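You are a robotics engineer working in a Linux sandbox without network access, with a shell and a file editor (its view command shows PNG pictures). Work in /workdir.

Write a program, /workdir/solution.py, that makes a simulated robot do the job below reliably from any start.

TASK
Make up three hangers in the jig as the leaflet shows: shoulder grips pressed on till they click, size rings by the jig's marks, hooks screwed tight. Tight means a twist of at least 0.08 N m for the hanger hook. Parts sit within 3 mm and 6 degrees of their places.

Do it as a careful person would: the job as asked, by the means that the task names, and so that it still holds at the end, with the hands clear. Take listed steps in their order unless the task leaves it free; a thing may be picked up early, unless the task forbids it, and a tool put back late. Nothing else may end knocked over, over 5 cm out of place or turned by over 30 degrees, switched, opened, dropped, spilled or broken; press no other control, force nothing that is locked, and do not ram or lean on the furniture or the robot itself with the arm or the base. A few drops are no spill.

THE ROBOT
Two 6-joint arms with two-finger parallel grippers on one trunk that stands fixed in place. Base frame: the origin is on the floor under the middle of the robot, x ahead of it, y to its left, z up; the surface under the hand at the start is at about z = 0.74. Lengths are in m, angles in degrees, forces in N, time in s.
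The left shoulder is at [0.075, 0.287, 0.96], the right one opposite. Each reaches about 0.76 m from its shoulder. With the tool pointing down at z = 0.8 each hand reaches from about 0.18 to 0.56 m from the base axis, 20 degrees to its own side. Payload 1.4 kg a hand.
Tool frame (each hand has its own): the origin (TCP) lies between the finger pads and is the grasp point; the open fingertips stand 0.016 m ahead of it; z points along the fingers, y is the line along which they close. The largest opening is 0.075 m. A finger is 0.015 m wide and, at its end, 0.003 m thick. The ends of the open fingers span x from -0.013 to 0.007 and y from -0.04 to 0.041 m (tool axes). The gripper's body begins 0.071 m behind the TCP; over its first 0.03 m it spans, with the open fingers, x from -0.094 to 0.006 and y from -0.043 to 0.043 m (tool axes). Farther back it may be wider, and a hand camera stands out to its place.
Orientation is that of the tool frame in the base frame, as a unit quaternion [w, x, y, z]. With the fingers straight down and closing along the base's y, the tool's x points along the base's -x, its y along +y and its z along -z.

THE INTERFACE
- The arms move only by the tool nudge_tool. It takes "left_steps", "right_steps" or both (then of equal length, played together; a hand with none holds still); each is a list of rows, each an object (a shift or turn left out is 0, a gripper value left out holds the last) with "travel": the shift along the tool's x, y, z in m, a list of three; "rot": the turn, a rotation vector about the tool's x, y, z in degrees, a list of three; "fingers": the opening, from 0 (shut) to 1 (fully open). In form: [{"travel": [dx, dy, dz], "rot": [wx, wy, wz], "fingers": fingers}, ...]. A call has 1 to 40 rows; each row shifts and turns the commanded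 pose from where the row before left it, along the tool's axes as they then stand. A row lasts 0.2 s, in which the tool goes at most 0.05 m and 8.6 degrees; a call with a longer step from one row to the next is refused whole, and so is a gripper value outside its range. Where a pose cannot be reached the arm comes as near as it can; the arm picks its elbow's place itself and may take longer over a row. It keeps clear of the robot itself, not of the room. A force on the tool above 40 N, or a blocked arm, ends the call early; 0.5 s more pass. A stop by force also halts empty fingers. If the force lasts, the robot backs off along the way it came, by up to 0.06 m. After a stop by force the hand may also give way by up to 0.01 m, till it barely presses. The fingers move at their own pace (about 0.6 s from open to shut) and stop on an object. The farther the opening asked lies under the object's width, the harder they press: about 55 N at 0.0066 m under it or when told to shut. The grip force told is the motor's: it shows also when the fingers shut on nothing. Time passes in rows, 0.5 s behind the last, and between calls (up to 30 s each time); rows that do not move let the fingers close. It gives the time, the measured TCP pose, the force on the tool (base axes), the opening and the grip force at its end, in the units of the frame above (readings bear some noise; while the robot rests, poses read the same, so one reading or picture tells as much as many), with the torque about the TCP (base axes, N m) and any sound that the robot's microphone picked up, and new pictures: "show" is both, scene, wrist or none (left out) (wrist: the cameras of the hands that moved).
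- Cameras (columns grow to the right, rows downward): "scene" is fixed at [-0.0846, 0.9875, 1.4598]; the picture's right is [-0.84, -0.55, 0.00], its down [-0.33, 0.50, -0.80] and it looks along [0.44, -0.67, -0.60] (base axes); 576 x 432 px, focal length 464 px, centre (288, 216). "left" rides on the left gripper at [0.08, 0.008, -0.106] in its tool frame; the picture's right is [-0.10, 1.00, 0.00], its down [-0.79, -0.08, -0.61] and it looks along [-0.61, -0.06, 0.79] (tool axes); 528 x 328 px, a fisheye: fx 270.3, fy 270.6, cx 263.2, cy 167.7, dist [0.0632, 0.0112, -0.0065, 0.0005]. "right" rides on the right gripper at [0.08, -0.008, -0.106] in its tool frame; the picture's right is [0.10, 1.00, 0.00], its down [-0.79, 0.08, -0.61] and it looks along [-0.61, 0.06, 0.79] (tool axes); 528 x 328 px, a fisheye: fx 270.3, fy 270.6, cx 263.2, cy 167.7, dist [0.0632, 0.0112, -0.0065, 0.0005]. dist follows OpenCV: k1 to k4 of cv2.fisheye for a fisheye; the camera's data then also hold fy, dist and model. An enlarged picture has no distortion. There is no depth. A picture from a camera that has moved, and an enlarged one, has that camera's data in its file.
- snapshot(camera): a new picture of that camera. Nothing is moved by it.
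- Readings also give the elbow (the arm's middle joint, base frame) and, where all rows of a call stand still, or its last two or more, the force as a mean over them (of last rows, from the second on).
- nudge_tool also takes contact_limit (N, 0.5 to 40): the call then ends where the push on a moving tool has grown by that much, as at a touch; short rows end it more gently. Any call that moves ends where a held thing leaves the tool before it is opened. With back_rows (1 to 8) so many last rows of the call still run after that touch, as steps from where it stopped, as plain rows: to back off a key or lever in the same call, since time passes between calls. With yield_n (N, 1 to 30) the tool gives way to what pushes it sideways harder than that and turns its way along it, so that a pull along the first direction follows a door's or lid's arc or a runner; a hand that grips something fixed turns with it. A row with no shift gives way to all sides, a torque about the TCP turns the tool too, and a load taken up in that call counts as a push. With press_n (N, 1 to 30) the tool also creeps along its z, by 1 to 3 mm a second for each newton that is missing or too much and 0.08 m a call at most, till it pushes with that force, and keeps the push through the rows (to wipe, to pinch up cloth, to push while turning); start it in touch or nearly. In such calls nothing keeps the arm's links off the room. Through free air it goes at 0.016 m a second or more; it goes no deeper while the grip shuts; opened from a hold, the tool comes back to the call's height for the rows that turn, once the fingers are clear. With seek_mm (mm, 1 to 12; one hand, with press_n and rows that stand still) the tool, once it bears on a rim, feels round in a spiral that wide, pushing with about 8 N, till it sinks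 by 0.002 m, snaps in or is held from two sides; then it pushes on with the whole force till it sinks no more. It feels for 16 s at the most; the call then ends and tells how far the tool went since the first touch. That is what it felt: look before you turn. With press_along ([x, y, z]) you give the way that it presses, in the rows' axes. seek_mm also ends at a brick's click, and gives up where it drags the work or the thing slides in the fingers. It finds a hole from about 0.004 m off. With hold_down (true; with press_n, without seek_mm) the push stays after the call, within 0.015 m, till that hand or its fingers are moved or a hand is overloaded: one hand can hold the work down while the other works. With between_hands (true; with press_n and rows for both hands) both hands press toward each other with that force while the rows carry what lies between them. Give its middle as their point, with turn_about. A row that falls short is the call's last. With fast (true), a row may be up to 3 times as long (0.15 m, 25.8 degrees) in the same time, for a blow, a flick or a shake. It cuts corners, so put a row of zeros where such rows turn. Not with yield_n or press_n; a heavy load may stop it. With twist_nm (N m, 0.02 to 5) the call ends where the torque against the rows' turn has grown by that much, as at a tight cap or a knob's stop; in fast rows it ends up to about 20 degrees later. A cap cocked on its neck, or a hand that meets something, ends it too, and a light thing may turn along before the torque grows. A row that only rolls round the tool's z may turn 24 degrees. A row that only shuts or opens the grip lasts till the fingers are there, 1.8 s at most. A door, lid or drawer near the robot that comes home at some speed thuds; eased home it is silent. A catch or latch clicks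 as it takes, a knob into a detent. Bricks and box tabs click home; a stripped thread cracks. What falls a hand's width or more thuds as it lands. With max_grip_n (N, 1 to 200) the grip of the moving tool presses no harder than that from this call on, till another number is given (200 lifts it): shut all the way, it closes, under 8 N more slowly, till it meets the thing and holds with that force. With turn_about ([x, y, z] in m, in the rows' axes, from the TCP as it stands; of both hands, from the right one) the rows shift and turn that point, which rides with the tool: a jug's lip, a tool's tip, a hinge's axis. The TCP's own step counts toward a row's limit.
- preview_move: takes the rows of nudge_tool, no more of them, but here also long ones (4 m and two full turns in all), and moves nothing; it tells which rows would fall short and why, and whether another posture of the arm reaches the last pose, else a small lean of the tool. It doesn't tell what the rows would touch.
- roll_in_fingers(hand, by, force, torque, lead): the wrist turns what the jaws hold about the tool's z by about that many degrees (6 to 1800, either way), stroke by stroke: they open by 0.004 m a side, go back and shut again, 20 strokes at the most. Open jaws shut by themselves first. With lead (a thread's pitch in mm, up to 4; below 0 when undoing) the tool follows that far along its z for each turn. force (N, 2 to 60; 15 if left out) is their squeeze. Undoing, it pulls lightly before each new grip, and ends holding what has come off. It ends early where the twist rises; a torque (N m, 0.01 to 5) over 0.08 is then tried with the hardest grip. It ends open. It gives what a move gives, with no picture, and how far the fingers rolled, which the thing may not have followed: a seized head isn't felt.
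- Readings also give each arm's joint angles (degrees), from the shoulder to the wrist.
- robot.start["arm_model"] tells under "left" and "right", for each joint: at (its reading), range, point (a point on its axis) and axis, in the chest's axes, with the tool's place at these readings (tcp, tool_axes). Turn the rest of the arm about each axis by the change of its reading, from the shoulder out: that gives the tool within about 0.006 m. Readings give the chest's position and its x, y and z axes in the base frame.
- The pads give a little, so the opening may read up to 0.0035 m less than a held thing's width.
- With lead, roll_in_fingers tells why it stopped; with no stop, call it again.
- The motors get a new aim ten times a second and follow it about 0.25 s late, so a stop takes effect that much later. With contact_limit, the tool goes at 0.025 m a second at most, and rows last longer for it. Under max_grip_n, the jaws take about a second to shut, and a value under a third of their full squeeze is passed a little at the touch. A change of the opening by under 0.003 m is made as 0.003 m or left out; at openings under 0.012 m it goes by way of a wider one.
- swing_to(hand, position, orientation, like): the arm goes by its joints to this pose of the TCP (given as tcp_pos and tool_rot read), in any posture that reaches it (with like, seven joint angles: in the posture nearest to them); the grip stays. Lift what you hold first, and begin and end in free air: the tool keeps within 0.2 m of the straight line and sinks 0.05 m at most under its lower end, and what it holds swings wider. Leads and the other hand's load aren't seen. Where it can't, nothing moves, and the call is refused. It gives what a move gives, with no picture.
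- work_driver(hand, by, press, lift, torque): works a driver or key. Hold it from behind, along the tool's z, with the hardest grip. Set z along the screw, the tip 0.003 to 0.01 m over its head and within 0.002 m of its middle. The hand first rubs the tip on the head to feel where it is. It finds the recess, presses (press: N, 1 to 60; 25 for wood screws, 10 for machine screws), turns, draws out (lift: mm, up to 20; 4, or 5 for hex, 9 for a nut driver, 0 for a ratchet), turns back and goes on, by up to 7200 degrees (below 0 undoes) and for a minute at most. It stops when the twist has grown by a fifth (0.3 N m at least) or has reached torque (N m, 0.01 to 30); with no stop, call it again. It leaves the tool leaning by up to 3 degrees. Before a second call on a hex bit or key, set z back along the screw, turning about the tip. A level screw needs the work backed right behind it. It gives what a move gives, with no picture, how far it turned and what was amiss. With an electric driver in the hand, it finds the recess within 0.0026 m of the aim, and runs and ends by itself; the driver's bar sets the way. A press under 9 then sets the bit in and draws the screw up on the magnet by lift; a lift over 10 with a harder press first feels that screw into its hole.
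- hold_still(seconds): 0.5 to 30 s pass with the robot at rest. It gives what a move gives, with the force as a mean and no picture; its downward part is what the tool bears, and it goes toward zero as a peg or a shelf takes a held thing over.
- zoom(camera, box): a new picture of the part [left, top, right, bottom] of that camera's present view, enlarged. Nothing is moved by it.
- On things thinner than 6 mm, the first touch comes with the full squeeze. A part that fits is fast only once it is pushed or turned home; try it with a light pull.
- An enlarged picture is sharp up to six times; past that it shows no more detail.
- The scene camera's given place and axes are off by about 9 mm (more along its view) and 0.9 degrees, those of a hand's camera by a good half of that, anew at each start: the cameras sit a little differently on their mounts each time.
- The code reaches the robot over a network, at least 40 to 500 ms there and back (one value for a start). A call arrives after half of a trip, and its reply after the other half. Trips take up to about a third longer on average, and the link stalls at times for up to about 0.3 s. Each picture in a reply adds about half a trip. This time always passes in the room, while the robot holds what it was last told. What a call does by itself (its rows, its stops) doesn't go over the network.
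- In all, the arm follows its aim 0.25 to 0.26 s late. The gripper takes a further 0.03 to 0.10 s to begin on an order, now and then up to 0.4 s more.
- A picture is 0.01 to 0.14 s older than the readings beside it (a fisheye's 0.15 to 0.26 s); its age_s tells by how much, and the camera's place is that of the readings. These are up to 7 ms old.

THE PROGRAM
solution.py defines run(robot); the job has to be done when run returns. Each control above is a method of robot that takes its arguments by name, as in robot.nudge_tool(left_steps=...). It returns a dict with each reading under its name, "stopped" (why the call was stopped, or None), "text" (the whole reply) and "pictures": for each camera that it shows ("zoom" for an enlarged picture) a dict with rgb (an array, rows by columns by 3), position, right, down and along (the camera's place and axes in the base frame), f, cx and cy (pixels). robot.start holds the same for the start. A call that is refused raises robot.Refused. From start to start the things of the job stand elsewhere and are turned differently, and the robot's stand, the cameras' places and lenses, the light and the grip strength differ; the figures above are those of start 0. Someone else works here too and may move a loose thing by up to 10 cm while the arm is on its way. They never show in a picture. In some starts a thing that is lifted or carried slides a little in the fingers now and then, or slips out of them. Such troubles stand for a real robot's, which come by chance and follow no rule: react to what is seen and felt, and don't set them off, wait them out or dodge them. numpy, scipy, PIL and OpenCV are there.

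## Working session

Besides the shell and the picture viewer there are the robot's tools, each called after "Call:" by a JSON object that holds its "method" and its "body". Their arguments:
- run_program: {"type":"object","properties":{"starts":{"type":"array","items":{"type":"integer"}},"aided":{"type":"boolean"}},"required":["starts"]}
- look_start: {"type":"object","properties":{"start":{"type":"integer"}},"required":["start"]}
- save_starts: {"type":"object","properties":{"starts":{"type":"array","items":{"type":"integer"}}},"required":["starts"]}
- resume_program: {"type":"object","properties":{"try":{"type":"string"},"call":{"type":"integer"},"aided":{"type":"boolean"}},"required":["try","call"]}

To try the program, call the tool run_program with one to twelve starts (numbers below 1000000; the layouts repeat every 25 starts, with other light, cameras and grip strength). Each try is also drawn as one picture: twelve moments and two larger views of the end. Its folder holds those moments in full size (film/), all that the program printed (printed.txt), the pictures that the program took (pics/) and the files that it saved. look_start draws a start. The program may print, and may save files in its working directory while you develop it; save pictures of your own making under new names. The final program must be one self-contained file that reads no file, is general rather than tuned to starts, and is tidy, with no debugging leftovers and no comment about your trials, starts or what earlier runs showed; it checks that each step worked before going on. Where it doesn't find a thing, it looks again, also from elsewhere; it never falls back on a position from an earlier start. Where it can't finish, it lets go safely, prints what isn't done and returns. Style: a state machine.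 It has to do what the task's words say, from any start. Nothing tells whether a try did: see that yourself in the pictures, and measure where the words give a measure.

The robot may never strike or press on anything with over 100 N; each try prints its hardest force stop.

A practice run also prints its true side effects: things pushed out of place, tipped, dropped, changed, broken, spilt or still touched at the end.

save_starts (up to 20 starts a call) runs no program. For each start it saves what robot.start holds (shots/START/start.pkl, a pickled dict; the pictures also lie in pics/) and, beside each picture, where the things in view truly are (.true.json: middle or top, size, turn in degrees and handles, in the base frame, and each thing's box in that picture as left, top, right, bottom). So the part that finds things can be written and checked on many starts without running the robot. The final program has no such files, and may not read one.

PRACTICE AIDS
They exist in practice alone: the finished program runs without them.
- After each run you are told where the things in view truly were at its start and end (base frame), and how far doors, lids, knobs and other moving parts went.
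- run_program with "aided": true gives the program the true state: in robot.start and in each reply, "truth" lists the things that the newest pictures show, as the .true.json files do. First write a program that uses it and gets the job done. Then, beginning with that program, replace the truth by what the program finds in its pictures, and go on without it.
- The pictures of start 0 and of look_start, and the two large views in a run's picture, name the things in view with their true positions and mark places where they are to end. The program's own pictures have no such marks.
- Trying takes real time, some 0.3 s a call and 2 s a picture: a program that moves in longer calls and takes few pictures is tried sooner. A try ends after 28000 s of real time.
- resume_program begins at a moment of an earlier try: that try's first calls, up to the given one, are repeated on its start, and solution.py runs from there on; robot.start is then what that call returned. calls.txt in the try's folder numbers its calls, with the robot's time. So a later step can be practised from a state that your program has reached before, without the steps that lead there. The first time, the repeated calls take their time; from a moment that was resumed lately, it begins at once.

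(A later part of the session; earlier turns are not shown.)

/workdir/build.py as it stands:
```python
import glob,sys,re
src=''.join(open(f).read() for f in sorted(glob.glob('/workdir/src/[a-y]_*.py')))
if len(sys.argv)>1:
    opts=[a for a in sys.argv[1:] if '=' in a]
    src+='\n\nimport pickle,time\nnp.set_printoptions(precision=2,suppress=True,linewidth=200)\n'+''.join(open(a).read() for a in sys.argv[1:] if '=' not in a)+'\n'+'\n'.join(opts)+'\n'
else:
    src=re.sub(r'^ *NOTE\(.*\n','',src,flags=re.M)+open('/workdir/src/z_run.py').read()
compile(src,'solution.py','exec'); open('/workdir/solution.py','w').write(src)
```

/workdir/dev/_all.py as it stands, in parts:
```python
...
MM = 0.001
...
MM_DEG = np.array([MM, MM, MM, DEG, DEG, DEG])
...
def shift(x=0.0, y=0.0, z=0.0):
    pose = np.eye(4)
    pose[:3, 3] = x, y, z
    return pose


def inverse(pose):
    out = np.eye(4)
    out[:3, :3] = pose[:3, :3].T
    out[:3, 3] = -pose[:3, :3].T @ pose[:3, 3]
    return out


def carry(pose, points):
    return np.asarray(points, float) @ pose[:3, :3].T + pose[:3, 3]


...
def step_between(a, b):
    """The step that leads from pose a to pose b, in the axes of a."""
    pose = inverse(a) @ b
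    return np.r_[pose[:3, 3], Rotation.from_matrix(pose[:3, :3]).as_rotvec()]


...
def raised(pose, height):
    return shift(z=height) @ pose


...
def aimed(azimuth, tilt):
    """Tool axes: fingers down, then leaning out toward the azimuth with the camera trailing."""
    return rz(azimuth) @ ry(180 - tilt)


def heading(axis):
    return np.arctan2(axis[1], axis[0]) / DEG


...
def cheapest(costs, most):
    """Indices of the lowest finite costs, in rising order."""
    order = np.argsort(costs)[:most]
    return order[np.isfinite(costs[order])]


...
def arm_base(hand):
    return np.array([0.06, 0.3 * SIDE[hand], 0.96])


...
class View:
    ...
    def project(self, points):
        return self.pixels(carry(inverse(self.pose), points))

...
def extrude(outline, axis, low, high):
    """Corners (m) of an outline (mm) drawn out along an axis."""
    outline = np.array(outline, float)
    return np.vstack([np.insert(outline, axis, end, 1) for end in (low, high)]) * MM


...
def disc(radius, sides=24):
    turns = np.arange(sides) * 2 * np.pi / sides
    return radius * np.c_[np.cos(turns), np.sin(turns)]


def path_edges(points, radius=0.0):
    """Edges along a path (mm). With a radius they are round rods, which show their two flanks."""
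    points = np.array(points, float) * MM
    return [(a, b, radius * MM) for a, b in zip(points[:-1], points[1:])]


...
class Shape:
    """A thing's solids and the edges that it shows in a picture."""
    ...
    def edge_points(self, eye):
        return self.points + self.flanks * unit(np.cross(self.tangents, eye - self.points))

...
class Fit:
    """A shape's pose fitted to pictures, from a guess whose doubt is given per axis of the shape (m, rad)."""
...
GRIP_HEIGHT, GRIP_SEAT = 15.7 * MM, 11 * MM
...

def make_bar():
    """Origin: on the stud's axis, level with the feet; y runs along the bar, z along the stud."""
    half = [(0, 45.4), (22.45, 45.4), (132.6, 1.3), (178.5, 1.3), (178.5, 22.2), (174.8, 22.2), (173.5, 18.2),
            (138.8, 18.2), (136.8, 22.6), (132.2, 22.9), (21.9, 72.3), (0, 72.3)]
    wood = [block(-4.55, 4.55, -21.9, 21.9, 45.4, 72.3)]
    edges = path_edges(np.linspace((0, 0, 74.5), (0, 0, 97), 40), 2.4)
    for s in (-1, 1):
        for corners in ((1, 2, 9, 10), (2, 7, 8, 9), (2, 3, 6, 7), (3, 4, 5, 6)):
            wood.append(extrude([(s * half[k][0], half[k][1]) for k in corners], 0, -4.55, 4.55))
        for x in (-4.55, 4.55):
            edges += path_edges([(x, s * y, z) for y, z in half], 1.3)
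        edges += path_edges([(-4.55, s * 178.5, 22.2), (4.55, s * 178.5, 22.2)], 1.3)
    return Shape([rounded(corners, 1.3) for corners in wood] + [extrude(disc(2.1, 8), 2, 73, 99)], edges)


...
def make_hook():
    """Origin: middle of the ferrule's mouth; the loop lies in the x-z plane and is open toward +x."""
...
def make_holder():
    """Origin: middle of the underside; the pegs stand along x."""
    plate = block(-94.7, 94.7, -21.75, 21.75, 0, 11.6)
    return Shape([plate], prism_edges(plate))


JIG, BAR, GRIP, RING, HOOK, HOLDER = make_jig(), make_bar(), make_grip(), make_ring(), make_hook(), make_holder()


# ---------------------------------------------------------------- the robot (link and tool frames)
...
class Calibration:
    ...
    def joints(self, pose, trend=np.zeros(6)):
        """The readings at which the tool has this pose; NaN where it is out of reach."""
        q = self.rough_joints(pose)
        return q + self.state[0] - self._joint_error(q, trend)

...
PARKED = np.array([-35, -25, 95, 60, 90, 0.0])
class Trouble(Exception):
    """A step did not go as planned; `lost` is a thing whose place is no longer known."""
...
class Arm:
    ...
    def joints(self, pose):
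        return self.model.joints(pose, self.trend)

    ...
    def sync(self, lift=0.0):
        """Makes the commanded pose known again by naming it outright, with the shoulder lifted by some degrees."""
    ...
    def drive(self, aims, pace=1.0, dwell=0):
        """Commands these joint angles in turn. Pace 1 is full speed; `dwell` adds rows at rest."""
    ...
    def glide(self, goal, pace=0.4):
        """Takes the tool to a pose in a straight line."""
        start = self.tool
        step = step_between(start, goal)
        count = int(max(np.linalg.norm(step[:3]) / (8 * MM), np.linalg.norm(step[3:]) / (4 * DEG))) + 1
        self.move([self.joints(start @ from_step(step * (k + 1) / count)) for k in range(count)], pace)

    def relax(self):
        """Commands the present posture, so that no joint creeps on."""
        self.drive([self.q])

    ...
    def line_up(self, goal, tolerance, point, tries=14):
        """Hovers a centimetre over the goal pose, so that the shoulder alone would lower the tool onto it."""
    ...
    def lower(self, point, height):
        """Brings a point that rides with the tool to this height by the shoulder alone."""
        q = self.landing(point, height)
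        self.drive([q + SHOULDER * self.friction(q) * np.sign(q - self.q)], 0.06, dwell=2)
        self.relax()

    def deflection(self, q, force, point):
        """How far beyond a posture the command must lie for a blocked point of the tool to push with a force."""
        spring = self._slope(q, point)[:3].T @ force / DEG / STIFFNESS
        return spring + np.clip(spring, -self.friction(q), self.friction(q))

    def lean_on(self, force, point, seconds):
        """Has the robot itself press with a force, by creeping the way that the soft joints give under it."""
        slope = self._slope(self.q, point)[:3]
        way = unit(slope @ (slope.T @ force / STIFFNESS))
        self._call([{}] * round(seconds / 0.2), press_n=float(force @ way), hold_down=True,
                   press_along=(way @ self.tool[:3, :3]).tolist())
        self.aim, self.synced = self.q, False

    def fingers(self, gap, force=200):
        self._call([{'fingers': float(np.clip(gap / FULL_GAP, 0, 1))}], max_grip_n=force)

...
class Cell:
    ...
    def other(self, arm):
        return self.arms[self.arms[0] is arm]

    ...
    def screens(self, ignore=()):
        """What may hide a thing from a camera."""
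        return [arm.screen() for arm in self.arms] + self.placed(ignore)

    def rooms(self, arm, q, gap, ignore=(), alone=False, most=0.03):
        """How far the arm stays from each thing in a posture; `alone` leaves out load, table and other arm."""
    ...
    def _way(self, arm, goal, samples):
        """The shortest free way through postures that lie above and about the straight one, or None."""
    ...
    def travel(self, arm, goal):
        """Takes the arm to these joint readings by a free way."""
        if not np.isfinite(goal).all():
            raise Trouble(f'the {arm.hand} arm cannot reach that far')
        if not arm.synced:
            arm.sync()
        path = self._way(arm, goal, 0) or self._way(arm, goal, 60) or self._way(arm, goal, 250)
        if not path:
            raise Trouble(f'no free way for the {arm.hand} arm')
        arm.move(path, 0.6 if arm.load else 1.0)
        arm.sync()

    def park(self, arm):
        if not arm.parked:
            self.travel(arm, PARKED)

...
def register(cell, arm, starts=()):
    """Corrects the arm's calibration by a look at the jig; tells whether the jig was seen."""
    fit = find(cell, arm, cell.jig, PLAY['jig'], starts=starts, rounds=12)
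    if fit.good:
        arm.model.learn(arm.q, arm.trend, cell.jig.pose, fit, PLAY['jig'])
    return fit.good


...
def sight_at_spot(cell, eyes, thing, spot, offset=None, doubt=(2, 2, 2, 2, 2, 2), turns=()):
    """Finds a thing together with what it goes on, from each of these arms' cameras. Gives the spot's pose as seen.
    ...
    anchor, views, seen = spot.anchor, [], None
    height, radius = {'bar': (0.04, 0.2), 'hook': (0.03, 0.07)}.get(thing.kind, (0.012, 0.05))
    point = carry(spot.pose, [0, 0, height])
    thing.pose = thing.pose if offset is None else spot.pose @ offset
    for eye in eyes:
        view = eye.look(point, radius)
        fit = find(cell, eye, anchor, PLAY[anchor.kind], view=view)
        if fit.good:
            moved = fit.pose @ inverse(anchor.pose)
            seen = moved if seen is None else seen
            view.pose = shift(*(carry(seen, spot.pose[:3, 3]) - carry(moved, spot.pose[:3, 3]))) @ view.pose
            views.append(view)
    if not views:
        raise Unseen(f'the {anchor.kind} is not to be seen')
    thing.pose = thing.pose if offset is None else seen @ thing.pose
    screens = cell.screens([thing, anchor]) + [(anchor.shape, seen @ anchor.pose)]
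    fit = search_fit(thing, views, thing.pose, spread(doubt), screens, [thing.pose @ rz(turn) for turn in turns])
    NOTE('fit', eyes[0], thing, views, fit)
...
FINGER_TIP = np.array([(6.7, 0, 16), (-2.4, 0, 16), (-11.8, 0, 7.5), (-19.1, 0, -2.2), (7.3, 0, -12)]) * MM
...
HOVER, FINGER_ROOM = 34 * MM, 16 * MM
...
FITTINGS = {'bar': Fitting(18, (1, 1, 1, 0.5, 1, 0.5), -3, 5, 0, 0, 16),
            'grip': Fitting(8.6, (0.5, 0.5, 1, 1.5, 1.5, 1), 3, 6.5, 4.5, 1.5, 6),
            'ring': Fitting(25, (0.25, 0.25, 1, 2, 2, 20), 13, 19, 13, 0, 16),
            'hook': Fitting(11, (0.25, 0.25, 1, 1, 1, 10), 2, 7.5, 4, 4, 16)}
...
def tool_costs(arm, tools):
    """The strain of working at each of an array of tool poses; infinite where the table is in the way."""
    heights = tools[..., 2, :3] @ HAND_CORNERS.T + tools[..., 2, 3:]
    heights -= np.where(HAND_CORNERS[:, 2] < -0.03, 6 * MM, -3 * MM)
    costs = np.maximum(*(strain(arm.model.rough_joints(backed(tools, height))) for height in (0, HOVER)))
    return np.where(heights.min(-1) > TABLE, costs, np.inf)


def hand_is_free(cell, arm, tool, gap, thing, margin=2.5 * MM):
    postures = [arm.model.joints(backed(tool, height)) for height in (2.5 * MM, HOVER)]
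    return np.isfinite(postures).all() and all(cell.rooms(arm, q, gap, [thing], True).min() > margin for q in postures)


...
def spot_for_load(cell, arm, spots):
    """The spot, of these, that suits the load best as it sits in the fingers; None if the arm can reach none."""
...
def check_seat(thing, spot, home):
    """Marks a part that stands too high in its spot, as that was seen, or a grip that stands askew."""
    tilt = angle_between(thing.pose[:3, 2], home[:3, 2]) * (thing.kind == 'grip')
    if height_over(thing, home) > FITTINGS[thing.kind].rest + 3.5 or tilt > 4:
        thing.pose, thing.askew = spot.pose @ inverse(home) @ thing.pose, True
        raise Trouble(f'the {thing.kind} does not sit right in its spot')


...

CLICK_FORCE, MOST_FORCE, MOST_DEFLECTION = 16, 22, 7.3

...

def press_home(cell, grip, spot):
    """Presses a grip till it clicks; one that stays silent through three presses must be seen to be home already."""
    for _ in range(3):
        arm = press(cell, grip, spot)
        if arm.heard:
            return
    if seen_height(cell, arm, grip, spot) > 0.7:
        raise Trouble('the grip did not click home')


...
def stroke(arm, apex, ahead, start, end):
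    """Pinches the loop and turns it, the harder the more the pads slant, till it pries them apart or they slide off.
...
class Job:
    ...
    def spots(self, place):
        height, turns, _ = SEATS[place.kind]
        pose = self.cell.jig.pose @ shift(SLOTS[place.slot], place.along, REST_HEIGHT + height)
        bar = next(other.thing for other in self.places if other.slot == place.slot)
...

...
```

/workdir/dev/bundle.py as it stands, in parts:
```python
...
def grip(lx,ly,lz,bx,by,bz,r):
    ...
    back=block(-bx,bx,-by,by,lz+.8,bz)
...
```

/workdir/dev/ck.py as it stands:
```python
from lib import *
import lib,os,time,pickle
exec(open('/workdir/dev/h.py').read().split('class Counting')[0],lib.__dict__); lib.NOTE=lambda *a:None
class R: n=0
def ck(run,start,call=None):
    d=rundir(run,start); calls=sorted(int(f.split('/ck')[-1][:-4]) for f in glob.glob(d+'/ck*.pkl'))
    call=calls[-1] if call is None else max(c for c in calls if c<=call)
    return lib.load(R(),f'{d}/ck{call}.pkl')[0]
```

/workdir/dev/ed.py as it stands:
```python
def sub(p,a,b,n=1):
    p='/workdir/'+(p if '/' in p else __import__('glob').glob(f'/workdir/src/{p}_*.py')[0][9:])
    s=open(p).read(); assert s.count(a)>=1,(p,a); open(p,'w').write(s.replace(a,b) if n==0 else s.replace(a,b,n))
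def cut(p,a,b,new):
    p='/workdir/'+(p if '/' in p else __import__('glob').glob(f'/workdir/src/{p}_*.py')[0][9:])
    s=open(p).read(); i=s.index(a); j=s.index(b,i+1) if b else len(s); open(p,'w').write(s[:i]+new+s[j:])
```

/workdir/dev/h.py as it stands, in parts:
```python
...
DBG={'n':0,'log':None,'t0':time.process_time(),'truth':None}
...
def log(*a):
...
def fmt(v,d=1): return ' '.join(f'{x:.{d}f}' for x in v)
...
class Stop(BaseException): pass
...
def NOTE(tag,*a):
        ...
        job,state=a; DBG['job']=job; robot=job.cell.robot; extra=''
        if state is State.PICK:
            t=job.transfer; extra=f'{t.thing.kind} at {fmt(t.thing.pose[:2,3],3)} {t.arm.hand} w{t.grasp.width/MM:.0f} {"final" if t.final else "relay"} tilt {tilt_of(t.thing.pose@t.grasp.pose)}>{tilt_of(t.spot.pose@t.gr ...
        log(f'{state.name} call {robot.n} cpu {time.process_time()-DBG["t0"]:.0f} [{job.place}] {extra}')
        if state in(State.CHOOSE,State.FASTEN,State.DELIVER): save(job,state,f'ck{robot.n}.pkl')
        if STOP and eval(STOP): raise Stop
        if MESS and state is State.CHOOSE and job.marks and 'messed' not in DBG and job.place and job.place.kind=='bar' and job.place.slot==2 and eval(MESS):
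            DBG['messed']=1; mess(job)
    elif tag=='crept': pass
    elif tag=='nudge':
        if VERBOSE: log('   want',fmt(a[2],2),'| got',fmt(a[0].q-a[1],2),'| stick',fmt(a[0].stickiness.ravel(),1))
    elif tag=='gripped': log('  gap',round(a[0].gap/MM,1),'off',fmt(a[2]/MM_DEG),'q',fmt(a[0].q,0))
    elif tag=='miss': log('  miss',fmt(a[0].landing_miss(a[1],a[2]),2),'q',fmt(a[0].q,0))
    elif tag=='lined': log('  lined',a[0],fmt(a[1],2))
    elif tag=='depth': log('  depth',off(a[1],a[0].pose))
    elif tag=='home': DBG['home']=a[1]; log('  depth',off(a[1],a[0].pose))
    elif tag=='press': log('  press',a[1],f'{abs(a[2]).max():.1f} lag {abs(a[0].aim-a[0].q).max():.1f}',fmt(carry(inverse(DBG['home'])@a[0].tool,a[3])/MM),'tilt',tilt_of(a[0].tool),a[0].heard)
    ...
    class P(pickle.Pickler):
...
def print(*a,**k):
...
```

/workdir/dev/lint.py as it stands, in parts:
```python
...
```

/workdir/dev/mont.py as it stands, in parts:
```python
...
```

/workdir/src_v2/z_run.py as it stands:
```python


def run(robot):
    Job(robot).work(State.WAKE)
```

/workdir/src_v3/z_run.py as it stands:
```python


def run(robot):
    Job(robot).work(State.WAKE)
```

```bash
cd /workdir/dev && python3 - <<'E'
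from ed import *
cut('i','CLICK_FORCE, MOST_FORCE','def press_home(','''PRESS_FORCES, LASTING_DEFLECTION = (4, 8, 17, 21), 5.0
DOWNWARD = np.array([0, 0, -1.0])


def pressing_pose(top, azimuth, tilt):
    """The tool pose that touches a grip's top, and the fingertip point that does so."""
    tool = aimed(azimuth, tilt)
    tip = FINGER_TIP[carry(tool, FINGER_TIP)[:, 2].argmin()]
    return shift(*(top - carry(tool, tip))) @ tool, tip


def plan_pressing(cell, grip, top):
    """The arm, azimuth and tilt with which the soft joints give least, and the hand is free even if it tilts on."""
    choices, costs = [], []
    for arm, turn, tilt in itertools.product(cell.arms, range(-60, 61, 20), range(-10, 61, 4)):
        azimuth = heading(top - arm_base(arm.hand)) + turn
        tool, tip = pressing_pose(top, azimuth, tilt)
        cost = tool_costs(arm, tool) + (tilt / 60) ** 2 + 0.3 * arm.parked
        if np.isfinite(cost):
            give = abs(arm.deflection(arm.joints(tool), DOWNWARD * PRESS_FORCES[-1], tip)).max()
            choices.append((arm, azimuth, tilt))
            costs.append((cost + (give / 12) ** 2) * cell.random.uniform(1, 1.1))
    for more, k in itertools.product((8, 0), cheapest(np.array(costs), 150)):
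        arm, azimuth, tilt = choices[k]
        if all(hand_is_free(cell, arm, pressing_pose(top, azimuth, t)[0], 0.0, grip) for t in (tilt, tilt + more)):
            return arm, (azimuth, tilt)
    raise Trouble('no arm can press on the grip')


def push_till_click(arm, tip):
    """Pushes down harder and harder by aiming beyond the posture, easing off after each push."""
    for newtons in PRESS_FORCES:
        push = arm.deflection(arm.q, DOWNWARD * newtons, tip)
        eased = push * min(1, LASTING_DEFLECTION / abs(push).max())
        arm.drive([arm.q + push] * 4 + [arm.q + eased] * 2)
        NOTE('press', arm, newtons, push, tip)
        if arm.heard:
            break


def press(cell, grip, spot):
    """Presses on a grip that stands in its notch with the shut fingertips. Gives the arm used."""
    top, standing = np.array([0, 0, GRIP_HEIGHT]), shift(z=FITTINGS['grip'].rest * MM)
    arm, way = plan_pressing(cell, grip, carry(spot.pose @ standing, top))
    cell.park(cell.other(arm))
    arm.fingers(0)
    cell.travel(arm, arm.joints(raised(pressing_pose(carry(spot.pose @ standing, top), *way)[0], 25 * MM)))
    register(cell, arm)
    home = sight_at_spot(cell, [arm], grip, spot, standing, (1, 1, 2, 2, 2, 2))
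    NOTE('home', grip, home)
    check_seat(grip, spot, home)
    tool, tip = pressing_pose(carry(grip.pose, top), *way)
    arm.glide(raised(tool, 11 * MM))
    arm.line_up(tool, np.array([0.7, 1, 1, 3, 3, 3]), tip)
    arm.heard = ''
    arm.lower(tip, carry(tool, tip)[2] - 4 * MM)
    with contextlib.suppress(Trouble):
        push_till_click(arm, tip)
    if arm.synced:
        arm.relax()
    else:
        arm.sync(1.5)
    arm.glide(raised(arm.tool, HOVER))
    arm.relax()
    return arm


''')
cut('e','    def lean_on(','    def fingers(','')
E
cd /workdir && python3 build.py dev/h.py "RESUME='/workdir/runs/036_start34/ck590.pkl'" "STOP='job.place.kind==\"ring\" or job.setbacks>3'"
```

```text
(no output)
```

Call:
{"method": "resume_program", "body": {"try": "036_start34", "call": 590}}

```text
start 34: the program ran to its end; ended at 1213 s after 283 calls; force stops 0; side effects: none; picture: runs/041_start34/film.png
truly, at the start (base frame, m): hanger bar middle [0.557, 0.44, 0.746], turned 178.0 degrees; red size ring middle [0.392, -0.223, 0.747], turned -18.0 degrees; hanger bar middle [0.595, 0.58, 0.746], turned 178.0 degrees; green size ring middle [0.459, -0.339, 0.747], turned -161.0 degrees; hanger bar middle [0.573, -0.11, 0.746], turned 0.0 degrees; yellow size ring middle [0.559, -0.188, 0.747], turned -166.0 degrees; hanger hook middle [0.636, -0.241, 0.794], turned -88.0 degrees; shoulder grip middle [0.442, 0.282, 0.748], turned 28.0 degrees; shoulder grip middle [0.395, 0.197, 0.748], turned -147.0 degrees; hanger hook middle [0.566, -0.244, 0.794], turned -88.0 degrees; shoulder grip middle [0.469, 0.204, 0.748], turned 70.0 degrees; shoulder grip middle [0.442, 0.114, 0.748], turned 35.0 degrees; hanger hook middle [0.496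, -0.246, 0.794], turned -88.0 degrees; shoulder grip middle [0.397, 0.062, 0.748], turned 11.0 degrees; shoulder grip middle [0.432, 0.0, 0.748], turned 172.0 degrees; hook holder middle [0.566, -0.244, 0.751], turned -88.0 degrees
truly, at the end (base frame, m): hanger bar middle [0.665, 0.17, 0.819], turned 90.0 degrees; red size ring middle [0.392, -0.223, 0.747], turned -18.0 degrees; hanger bar middle [0.595, 0.17, 0.819], turned 90.0 degrees; green size ring middle [0.459, -0.339, 0.747], turned -161.0 degrees; hanger bar middle [0.525, 0.17, 0.819], turned 90.0 degrees; yellow size ring middle [0.559, -0.188, 0.747], turned -166.0 degrees; hanger hook middle [0.636, -0.241, 0.794], turned -88.0 degrees; shoulder grip middle [0.525, 0.014, 0.789], turned 90.0 degrees; shoulder grip middle [0.595, 0.014, 0.789], turned -90.0 degrees; hanger hook middle [0.566, -0.244, 0.794], turned -88.0 degrees; shoulder grip middle [0.664, 0.014, 0.789], turned 89.0 degrees; hanger hook middle [0.496, -0.246, 0.794], turned -88.0 degrees; hook holder middle [0.566, -0.244, 0.751], turned -88.0 degrees; hanger leaflet middle [0.896, 0.169, 0.873], turned -97.0 degrees
calls 873 cpu 46 done 9 MB 134
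```

```bash
cd /workdir && grep -E "^[A-Z!]|press|STOP|TEXT|depth" runs/041_start34/log.txt | grep -v CHOOSE | cut -c1-170 | head -70
```

```text
FASTEN call 590 cpu 0 [the right grip of the far hanger] 
  depth -0.5 1.0 0.9 -0.3 0.8 -0.3
  press 4 4.9 lag 4.9 1.5 0.5 13.8 tilt 49 
  press 8 8.9 lag 4.7 2.4 1.1 13.3 tilt 49 
  TEXT 605 heard: snap | q 28 66 52 8 89 -0
  press 17 18.0 lag 6.9 0.3 0.1 12.6 tilt 50 snap
PICK call 608 cpu 3 [the left grip of the middle hanger] grip at 0.390 0.067 left w32 final tilt 22>22
DELIVER call 629 cpu 4 [the left grip of the middle hanger] 
  depth 0.2 -0.2 4.7 -0.0 -0.6 -0.6
  depth -0.4 -1.3 0.7 -0.1 -2.4 0.1
FASTEN call 658 cpu 12 [the left grip of the middle hanger] 
  depth 0.0 -1.2 1.3 -0.1 -0.2 0.6
  press 4 2.9 lag 2.6 0.4 0.2 14.7 tilt 21 
  press 8 4.4 lag 4.2 0.8 0.6 12.7 tilt 20 
  press 17 7.7 lag 5.0 2.0 0.2 10.9 tilt 20 snap
PICK call 677 cpu 14 [the right grip of the middle hanger] grip at 0.387 0.200 left w32 final tilt 40>40
DELIVER call 694 cpu 16 [the right grip of the middle hanger] 
  depth 0.3 0.2 4.6 0.4 0.1 0.0
  depth -0.1 0.9 1.1 -0.0 0.5 0.4
FASTEN call 723 cpu 24 [the right grip of the middle hanger] 
  depth 0.7 0.8 1.6 -0.0 -3.2 0.3
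  press 4 3.3 lag 3.3 1.8 2.1 14.0 tilt 33 
  press 8 5.7 lag 5.3 2.5 2.3 12.3 tilt 33 
  press 17 11.4 lag 5.3 2.9 1.9 11.6 tilt 33 snap
PICK call 742 cpu 25 [the left grip of the near hanger] grip at 0.424 0.005 left w32 final tilt 10>10
DELIVER call 763 cpu 26 [the left grip of the near hanger] 
  depth 0.4 -0.4 5.7 -0.0 0.1 0.5
  depth 1.0 -1.4 1.8 -0.2 -3.8 0.6
FASTEN call 791 cpu 35 [the left grip of the near hanger] 
  depth 0.1 -1.5 1.0 -0.1 0.1 0.5
  press 4 2.6 lag 2.3 0.4 -1.0 15.6 tilt 10 
  press 8 3.9 lag 3.8 0.7 -1.0 14.1 tilt 10 
  press 17 6.8 lag 4.8 0.9 -1.1 11.9 tilt 10 snap
PICK call 808 cpu 36 [the right grip of the near hanger] grip at 0.435 0.285 left w32 final tilt 22>22
DELIVER call 826 cpu 37 [the right grip of the near hanger] 
  depth 0.2 0.3 5.0 -0.2 0.1 0.0
  depth -0.1 1.2 1.0 -0.1 -0.6 0.6
FASTEN call 856 cpu 45 [the right grip of the near hanger] 
  depth 0.1 0.9 1.4 -0.2 -0.4 0.6
  press 4 3.0 lag 2.8 0.7 2.3 15.1 tilt 21 
  press 8 4.5 lag 4.4 1.4 2.3 13.2 tilt 21 
  press 17 7.9 lag 5.1 1.9 1.8 11.8 tilt 21 snap
!! calls 873 cpu 46 done 9 MB 134
```

```bash
cd /workdir && awk '/^FASTEN call 590/{exit} /^DELIVER.*grip/{f=1} f' runs/036_start34/log.txt | grep -E "^[A-Z!]|depth| grip " | cut -c1-150; cat dev/t110.py; grep -n "NOTCH" src/*.py
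```

```text
DELIVER call 483 cpu 127 [the left grip of the far hanger] 
  depth 0.6 -0.4 6.6 0.8 -0.9 0.1
  depth 0.6 -0.4 4.0 0.5 -0.5 -0.0
  o280,281 c524 l grip 0.78/403/0.99/4 | -0.4 1.5 -0.0 0.4 2.0 0.6
  depth 0.4 -1.5 1.5 -0.4 -2.0 0.6
FASTEN call 524 cpu 144 [the left grip of the far hanger] 
  o284 c531 l grip 0.81/224/0.97/2 | -0.3 1.3 -0.2 -0.1 1.5 0.3
CHOOSE call 543 cpu 146 [the right grip of the far hanger] 
PICK call 543 cpu 146 [the right grip of the far hanger] grip at 0.461 0.208 left w32 final tilt 52>52
  o285 c547 l grip 0.86/215/0.44/2 | -0.9 -1.5 -0.3 0.3 0.5 -0.2
  o286 c550 l grip 0.88/177/0.27/1 | -0.4 -0.0 0.1 0.2 0.2 0.2
  o287 c553 l grip 0.85/169/0.18/1 | -0.2 0.1 0.1 0.3 0.0 0.3
DELIVER call 563 cpu 150 [the right grip of the far hanger] 
  depth 0.3 0.4 5.8 0.5 0.7 -0.3
  o308,309 c590 l grip 0.70/421/0.97/2 | 0.0 -1.0 0.1 1.3 -1.7 0.8
  depth -0.0 1.0 1.6 -1.3 1.7 0.6
from ck import *
import glob,re,sys
rows=[]
for f in sorted(glob.glob('/workdir/runs/036_start*/log.txt')+glob.glob('/workdir/runs/030_start*/log.txt')):
    L=open(f).read().split('\n'); run,start=re.search(r'(\d+)_start(\d+)',f).groups()
    for i,l in enumerate(L):
        m=re.match(r'FASTEN call (\d+) .*\[the (left|right) grip of the (\w+)',l)
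        if m and L[i-1].startswith('  depth'):
            try: job=ck(int(run),int(start),int(m[1]))
            except Exception as e: continue
            sp=job.spot_taken(job.place); s=np.sign(sp.pose[1,1])*np.sign(job.place.along)  # + = outward
            after=[float(x) for x in L[i-1].split()[1:]]
            j=i-2
            while not L[j].startswith('  depth'): j-=1
            held=[float(x) for x in L[j].split()[1:]]
            k=i+1; n=0; first=None
            while not re.match('[A-Z]',L[k]):
                n+=L[k].startswith('  lined')
                if 'snap' in L[k] and L[k].startswith('  press') and first is None: first=L[k].split()[1]
                k+=1
            rows.append((held[1]*s,held[2],after[1]*s,after[2],after[3]*s,after[0],after[4],n,first,run,start,m[2],m[3]))
for r in sorted(rows): print('held y %.1f z %.1f | after y %.1f z %.1f rx %.1f | x %.1f ry %.1f | presses %d at %s'%r[:9],*r[9:])
src/c_parts.py:8:BAR_HEIGHT, STUD_HEIGHT, NOTCH_MIDDLE = 74 * MM, 99 * MM, 156.2 * MM
src/j_job.py:8:         'grip': (GRIP_SEAT, (0, 180), [NOTCH_MIDDLE, -NOTCH_MIDDLE]),
```

```bash
cd /workdir/dev && cat > t121.py <<'E'
from ck import *
import lib,sys,re
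from multiprocessing import Pool
def one(a):
    s,c=a
    job=ck(36,s,c); cell=job.cell; thing,arm,grasp,stop,final=job.transfer
    other=cell.other(arm); other.q=lib.PARKED.copy()
    spot=lib.spot_for_load(cell,arm,job.spots(job.place) if final else [stop])
    entry=lib.raised(spot.pose,lib.FITTINGS[thing.kind].entry*MM) if spot.anchor else spot.pose
    goal=arm.joints(lib.raised(entry@inverse(arm.hold),.028)); out=''
    for n in (60,250,600):
        t=time.process_time(); ok=[bool(cell._way(arm,goal,n)) for k in range(4)]; out+=f' {n}:{sum(ok)}/4 {(time.process_time()-t)/4:.0f}s'
    return f'{a} {arm.hand} q {np.round(arm.q)} -> {np.round(goal)} rooms {cell.rooms(arm,arm.q,arm.gap).min()/MM:.0f} {cell.rooms(arm,goal,arm.gap).min()/MM:.0f}'+out
with Pool(2) as P:
    for t in P.imap(one,[(12,250),(15,318),(16,213),(16,816),(18,355),(20,314),(21,108),(34,352)]): print(t,flush=True)
E
timeout 570 python3 t121.py
```

```text
(12, 250) left q [-45.  56.  65.  42.  83. -19.] -> [ 30.  50.  76.  42. 104.  54.] rooms 15 17 60:0/4 1s 250:3/4 5s 600:4/4 6s
(15, 318) left q [38. 47. 89. 12. 97. 14.] -> [-53.  54.  71.  36.  59. -53.] rooms -3 29 60:0/4 2s 250:4/4 5s 600:4/4 8s
(16, 213) left q [-50.  56.  67.  42.  85. -13.] -> [ 45.  52.  73.  49. 106.  70.] rooms 22 29 60:0/4 1s 250:3/4 5s 600:4/4 8s
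(16, 816) left q [ 37.  54.  69.  50.  78. -50.] -> [-64.  48.  80.  50.  75. -77.] rooms 26 28 60:0/4 2s 250:2/4 5s 600:4/4 6s
(18, 355) right q [ 13.  41. 105.  31.  65. 104.] -> [ 19.  23. 129. -19.  42. -32.] rooms 10 29 60:3/4 2s 250:4/4 2s 600:4/4 3s
(20, 314) left q [42. 49. 85. 10. 99. 15.] -> [-45.  43.  93.  18.  62. -48.] rooms -7 29 60:0/4 1s 250:4/4 5s 600:4/4 5s
(21, 108) right q [ 32.  56.  67.  40.  64. -50.] -> [-5. 55. 81. 54. 31. 83.] rooms 16 29 60:1/4 2s 250:4/4 3s 600:4/4 4s
(34, 352) left q [ 45.  68.  47.  28. 104.  19.] -> [-33.  47.  86.  21.  63. -50.] rooms 19 30 60:0/4 3s 250:4/4 6s 600:4/4 7s
```

```bash
cd /workdir/dev && python3 - <<'E'
from ed import *
sub('g','''        path = self._way(arm, goal, 0) or self._way(arm, goal, 60) or self._way(arm, goal, 250)
''','''        path = next(filter(None, (self._way(arm, goal, samples) for samples in (0, 60, 250, 600))), None)
''')
sub('c','''def make_bar():''','''def make_stud():
    """In the bar's frame."""
    return Shape([extrude(disc(2.1, 8), 2, 73, 99)], path_edges(np.linspace((0, 0, 74.5), (0, 0, 97), 40), 2.4))


def make_bar():''')
sub('c','make_hook(), make_holder()\n','make_hook(), make_holder()\nSTUD = make_stud()\n')
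sub('g','''            moved = fit.pose @ inverse(anchor.pose)
''','''            if anchor.kind == 'bar' and thing.kind != 'grip' and offset is None:
                stud = Fit(STUD, [view], fit.pose, np.array([1, 1, 0.01, 0.01, 0.01, 0.01]) * MM_DEG,
                           cell.screens([anchor]), (5, 3, 2))
                NOTE('stud', eye, view, fit, stud)
                fit = stud if stud.count >= 16 and stud.support > 0.7 else fit
            moved = fit.pose @ inverse(anchor.pose)
''')
sub('dev/h.py',"""    elif tag=='crept': pass""","""    elif tag=='stud':
        eye,view,fit,stud=a; log(f'  stud {eye.hand[0]} {stud.support:.2f}/{stud.count}',fmt(step_between(fit.pose,stud.pose)[:2]/MM,2))
        im=cv2.resize(view.rgb[:,:,::-1],None,fx=3,fy=3,interpolation=cv2.INTER_CUBIC)
        for pose,col in ((fit.pose,(0,0,255)),(stud.pose,(0,255,0))):
            uv=np.round((view.project(carry(pose,STUD.edge_points(carry(inverse(pose),view.pose[:3,3]))))+.5)*3-.5).astype(int); uv=uv[((uv>0)&(uv<np.array(im.shape[1::-1]))).all(1)]; im[uv[:,1],uv[:,0]]=col
        if len(uv):
            u,v=uv.mean(0).astype(int).clip(110); cv2.imwrite(f's{DBG["n"]:03d}.jpg',im[v-110:v+110,u-110:u+110],[1,92])
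    elif tag=='crept': pass""")
E
cd /workdir && python3 build.py dev/h.py && python3 dev/lint.py
```

```text
undefined set()
unused ['glob', 'io', 'json', 'run']
long [1010, 1395, 1609, 1664, 2025, 2246, 2304, 2306, 2308, 2317, 2319, 2323, 2327, 2330, 2333, 2344, 2362, 2364, 2370, 2411]
```

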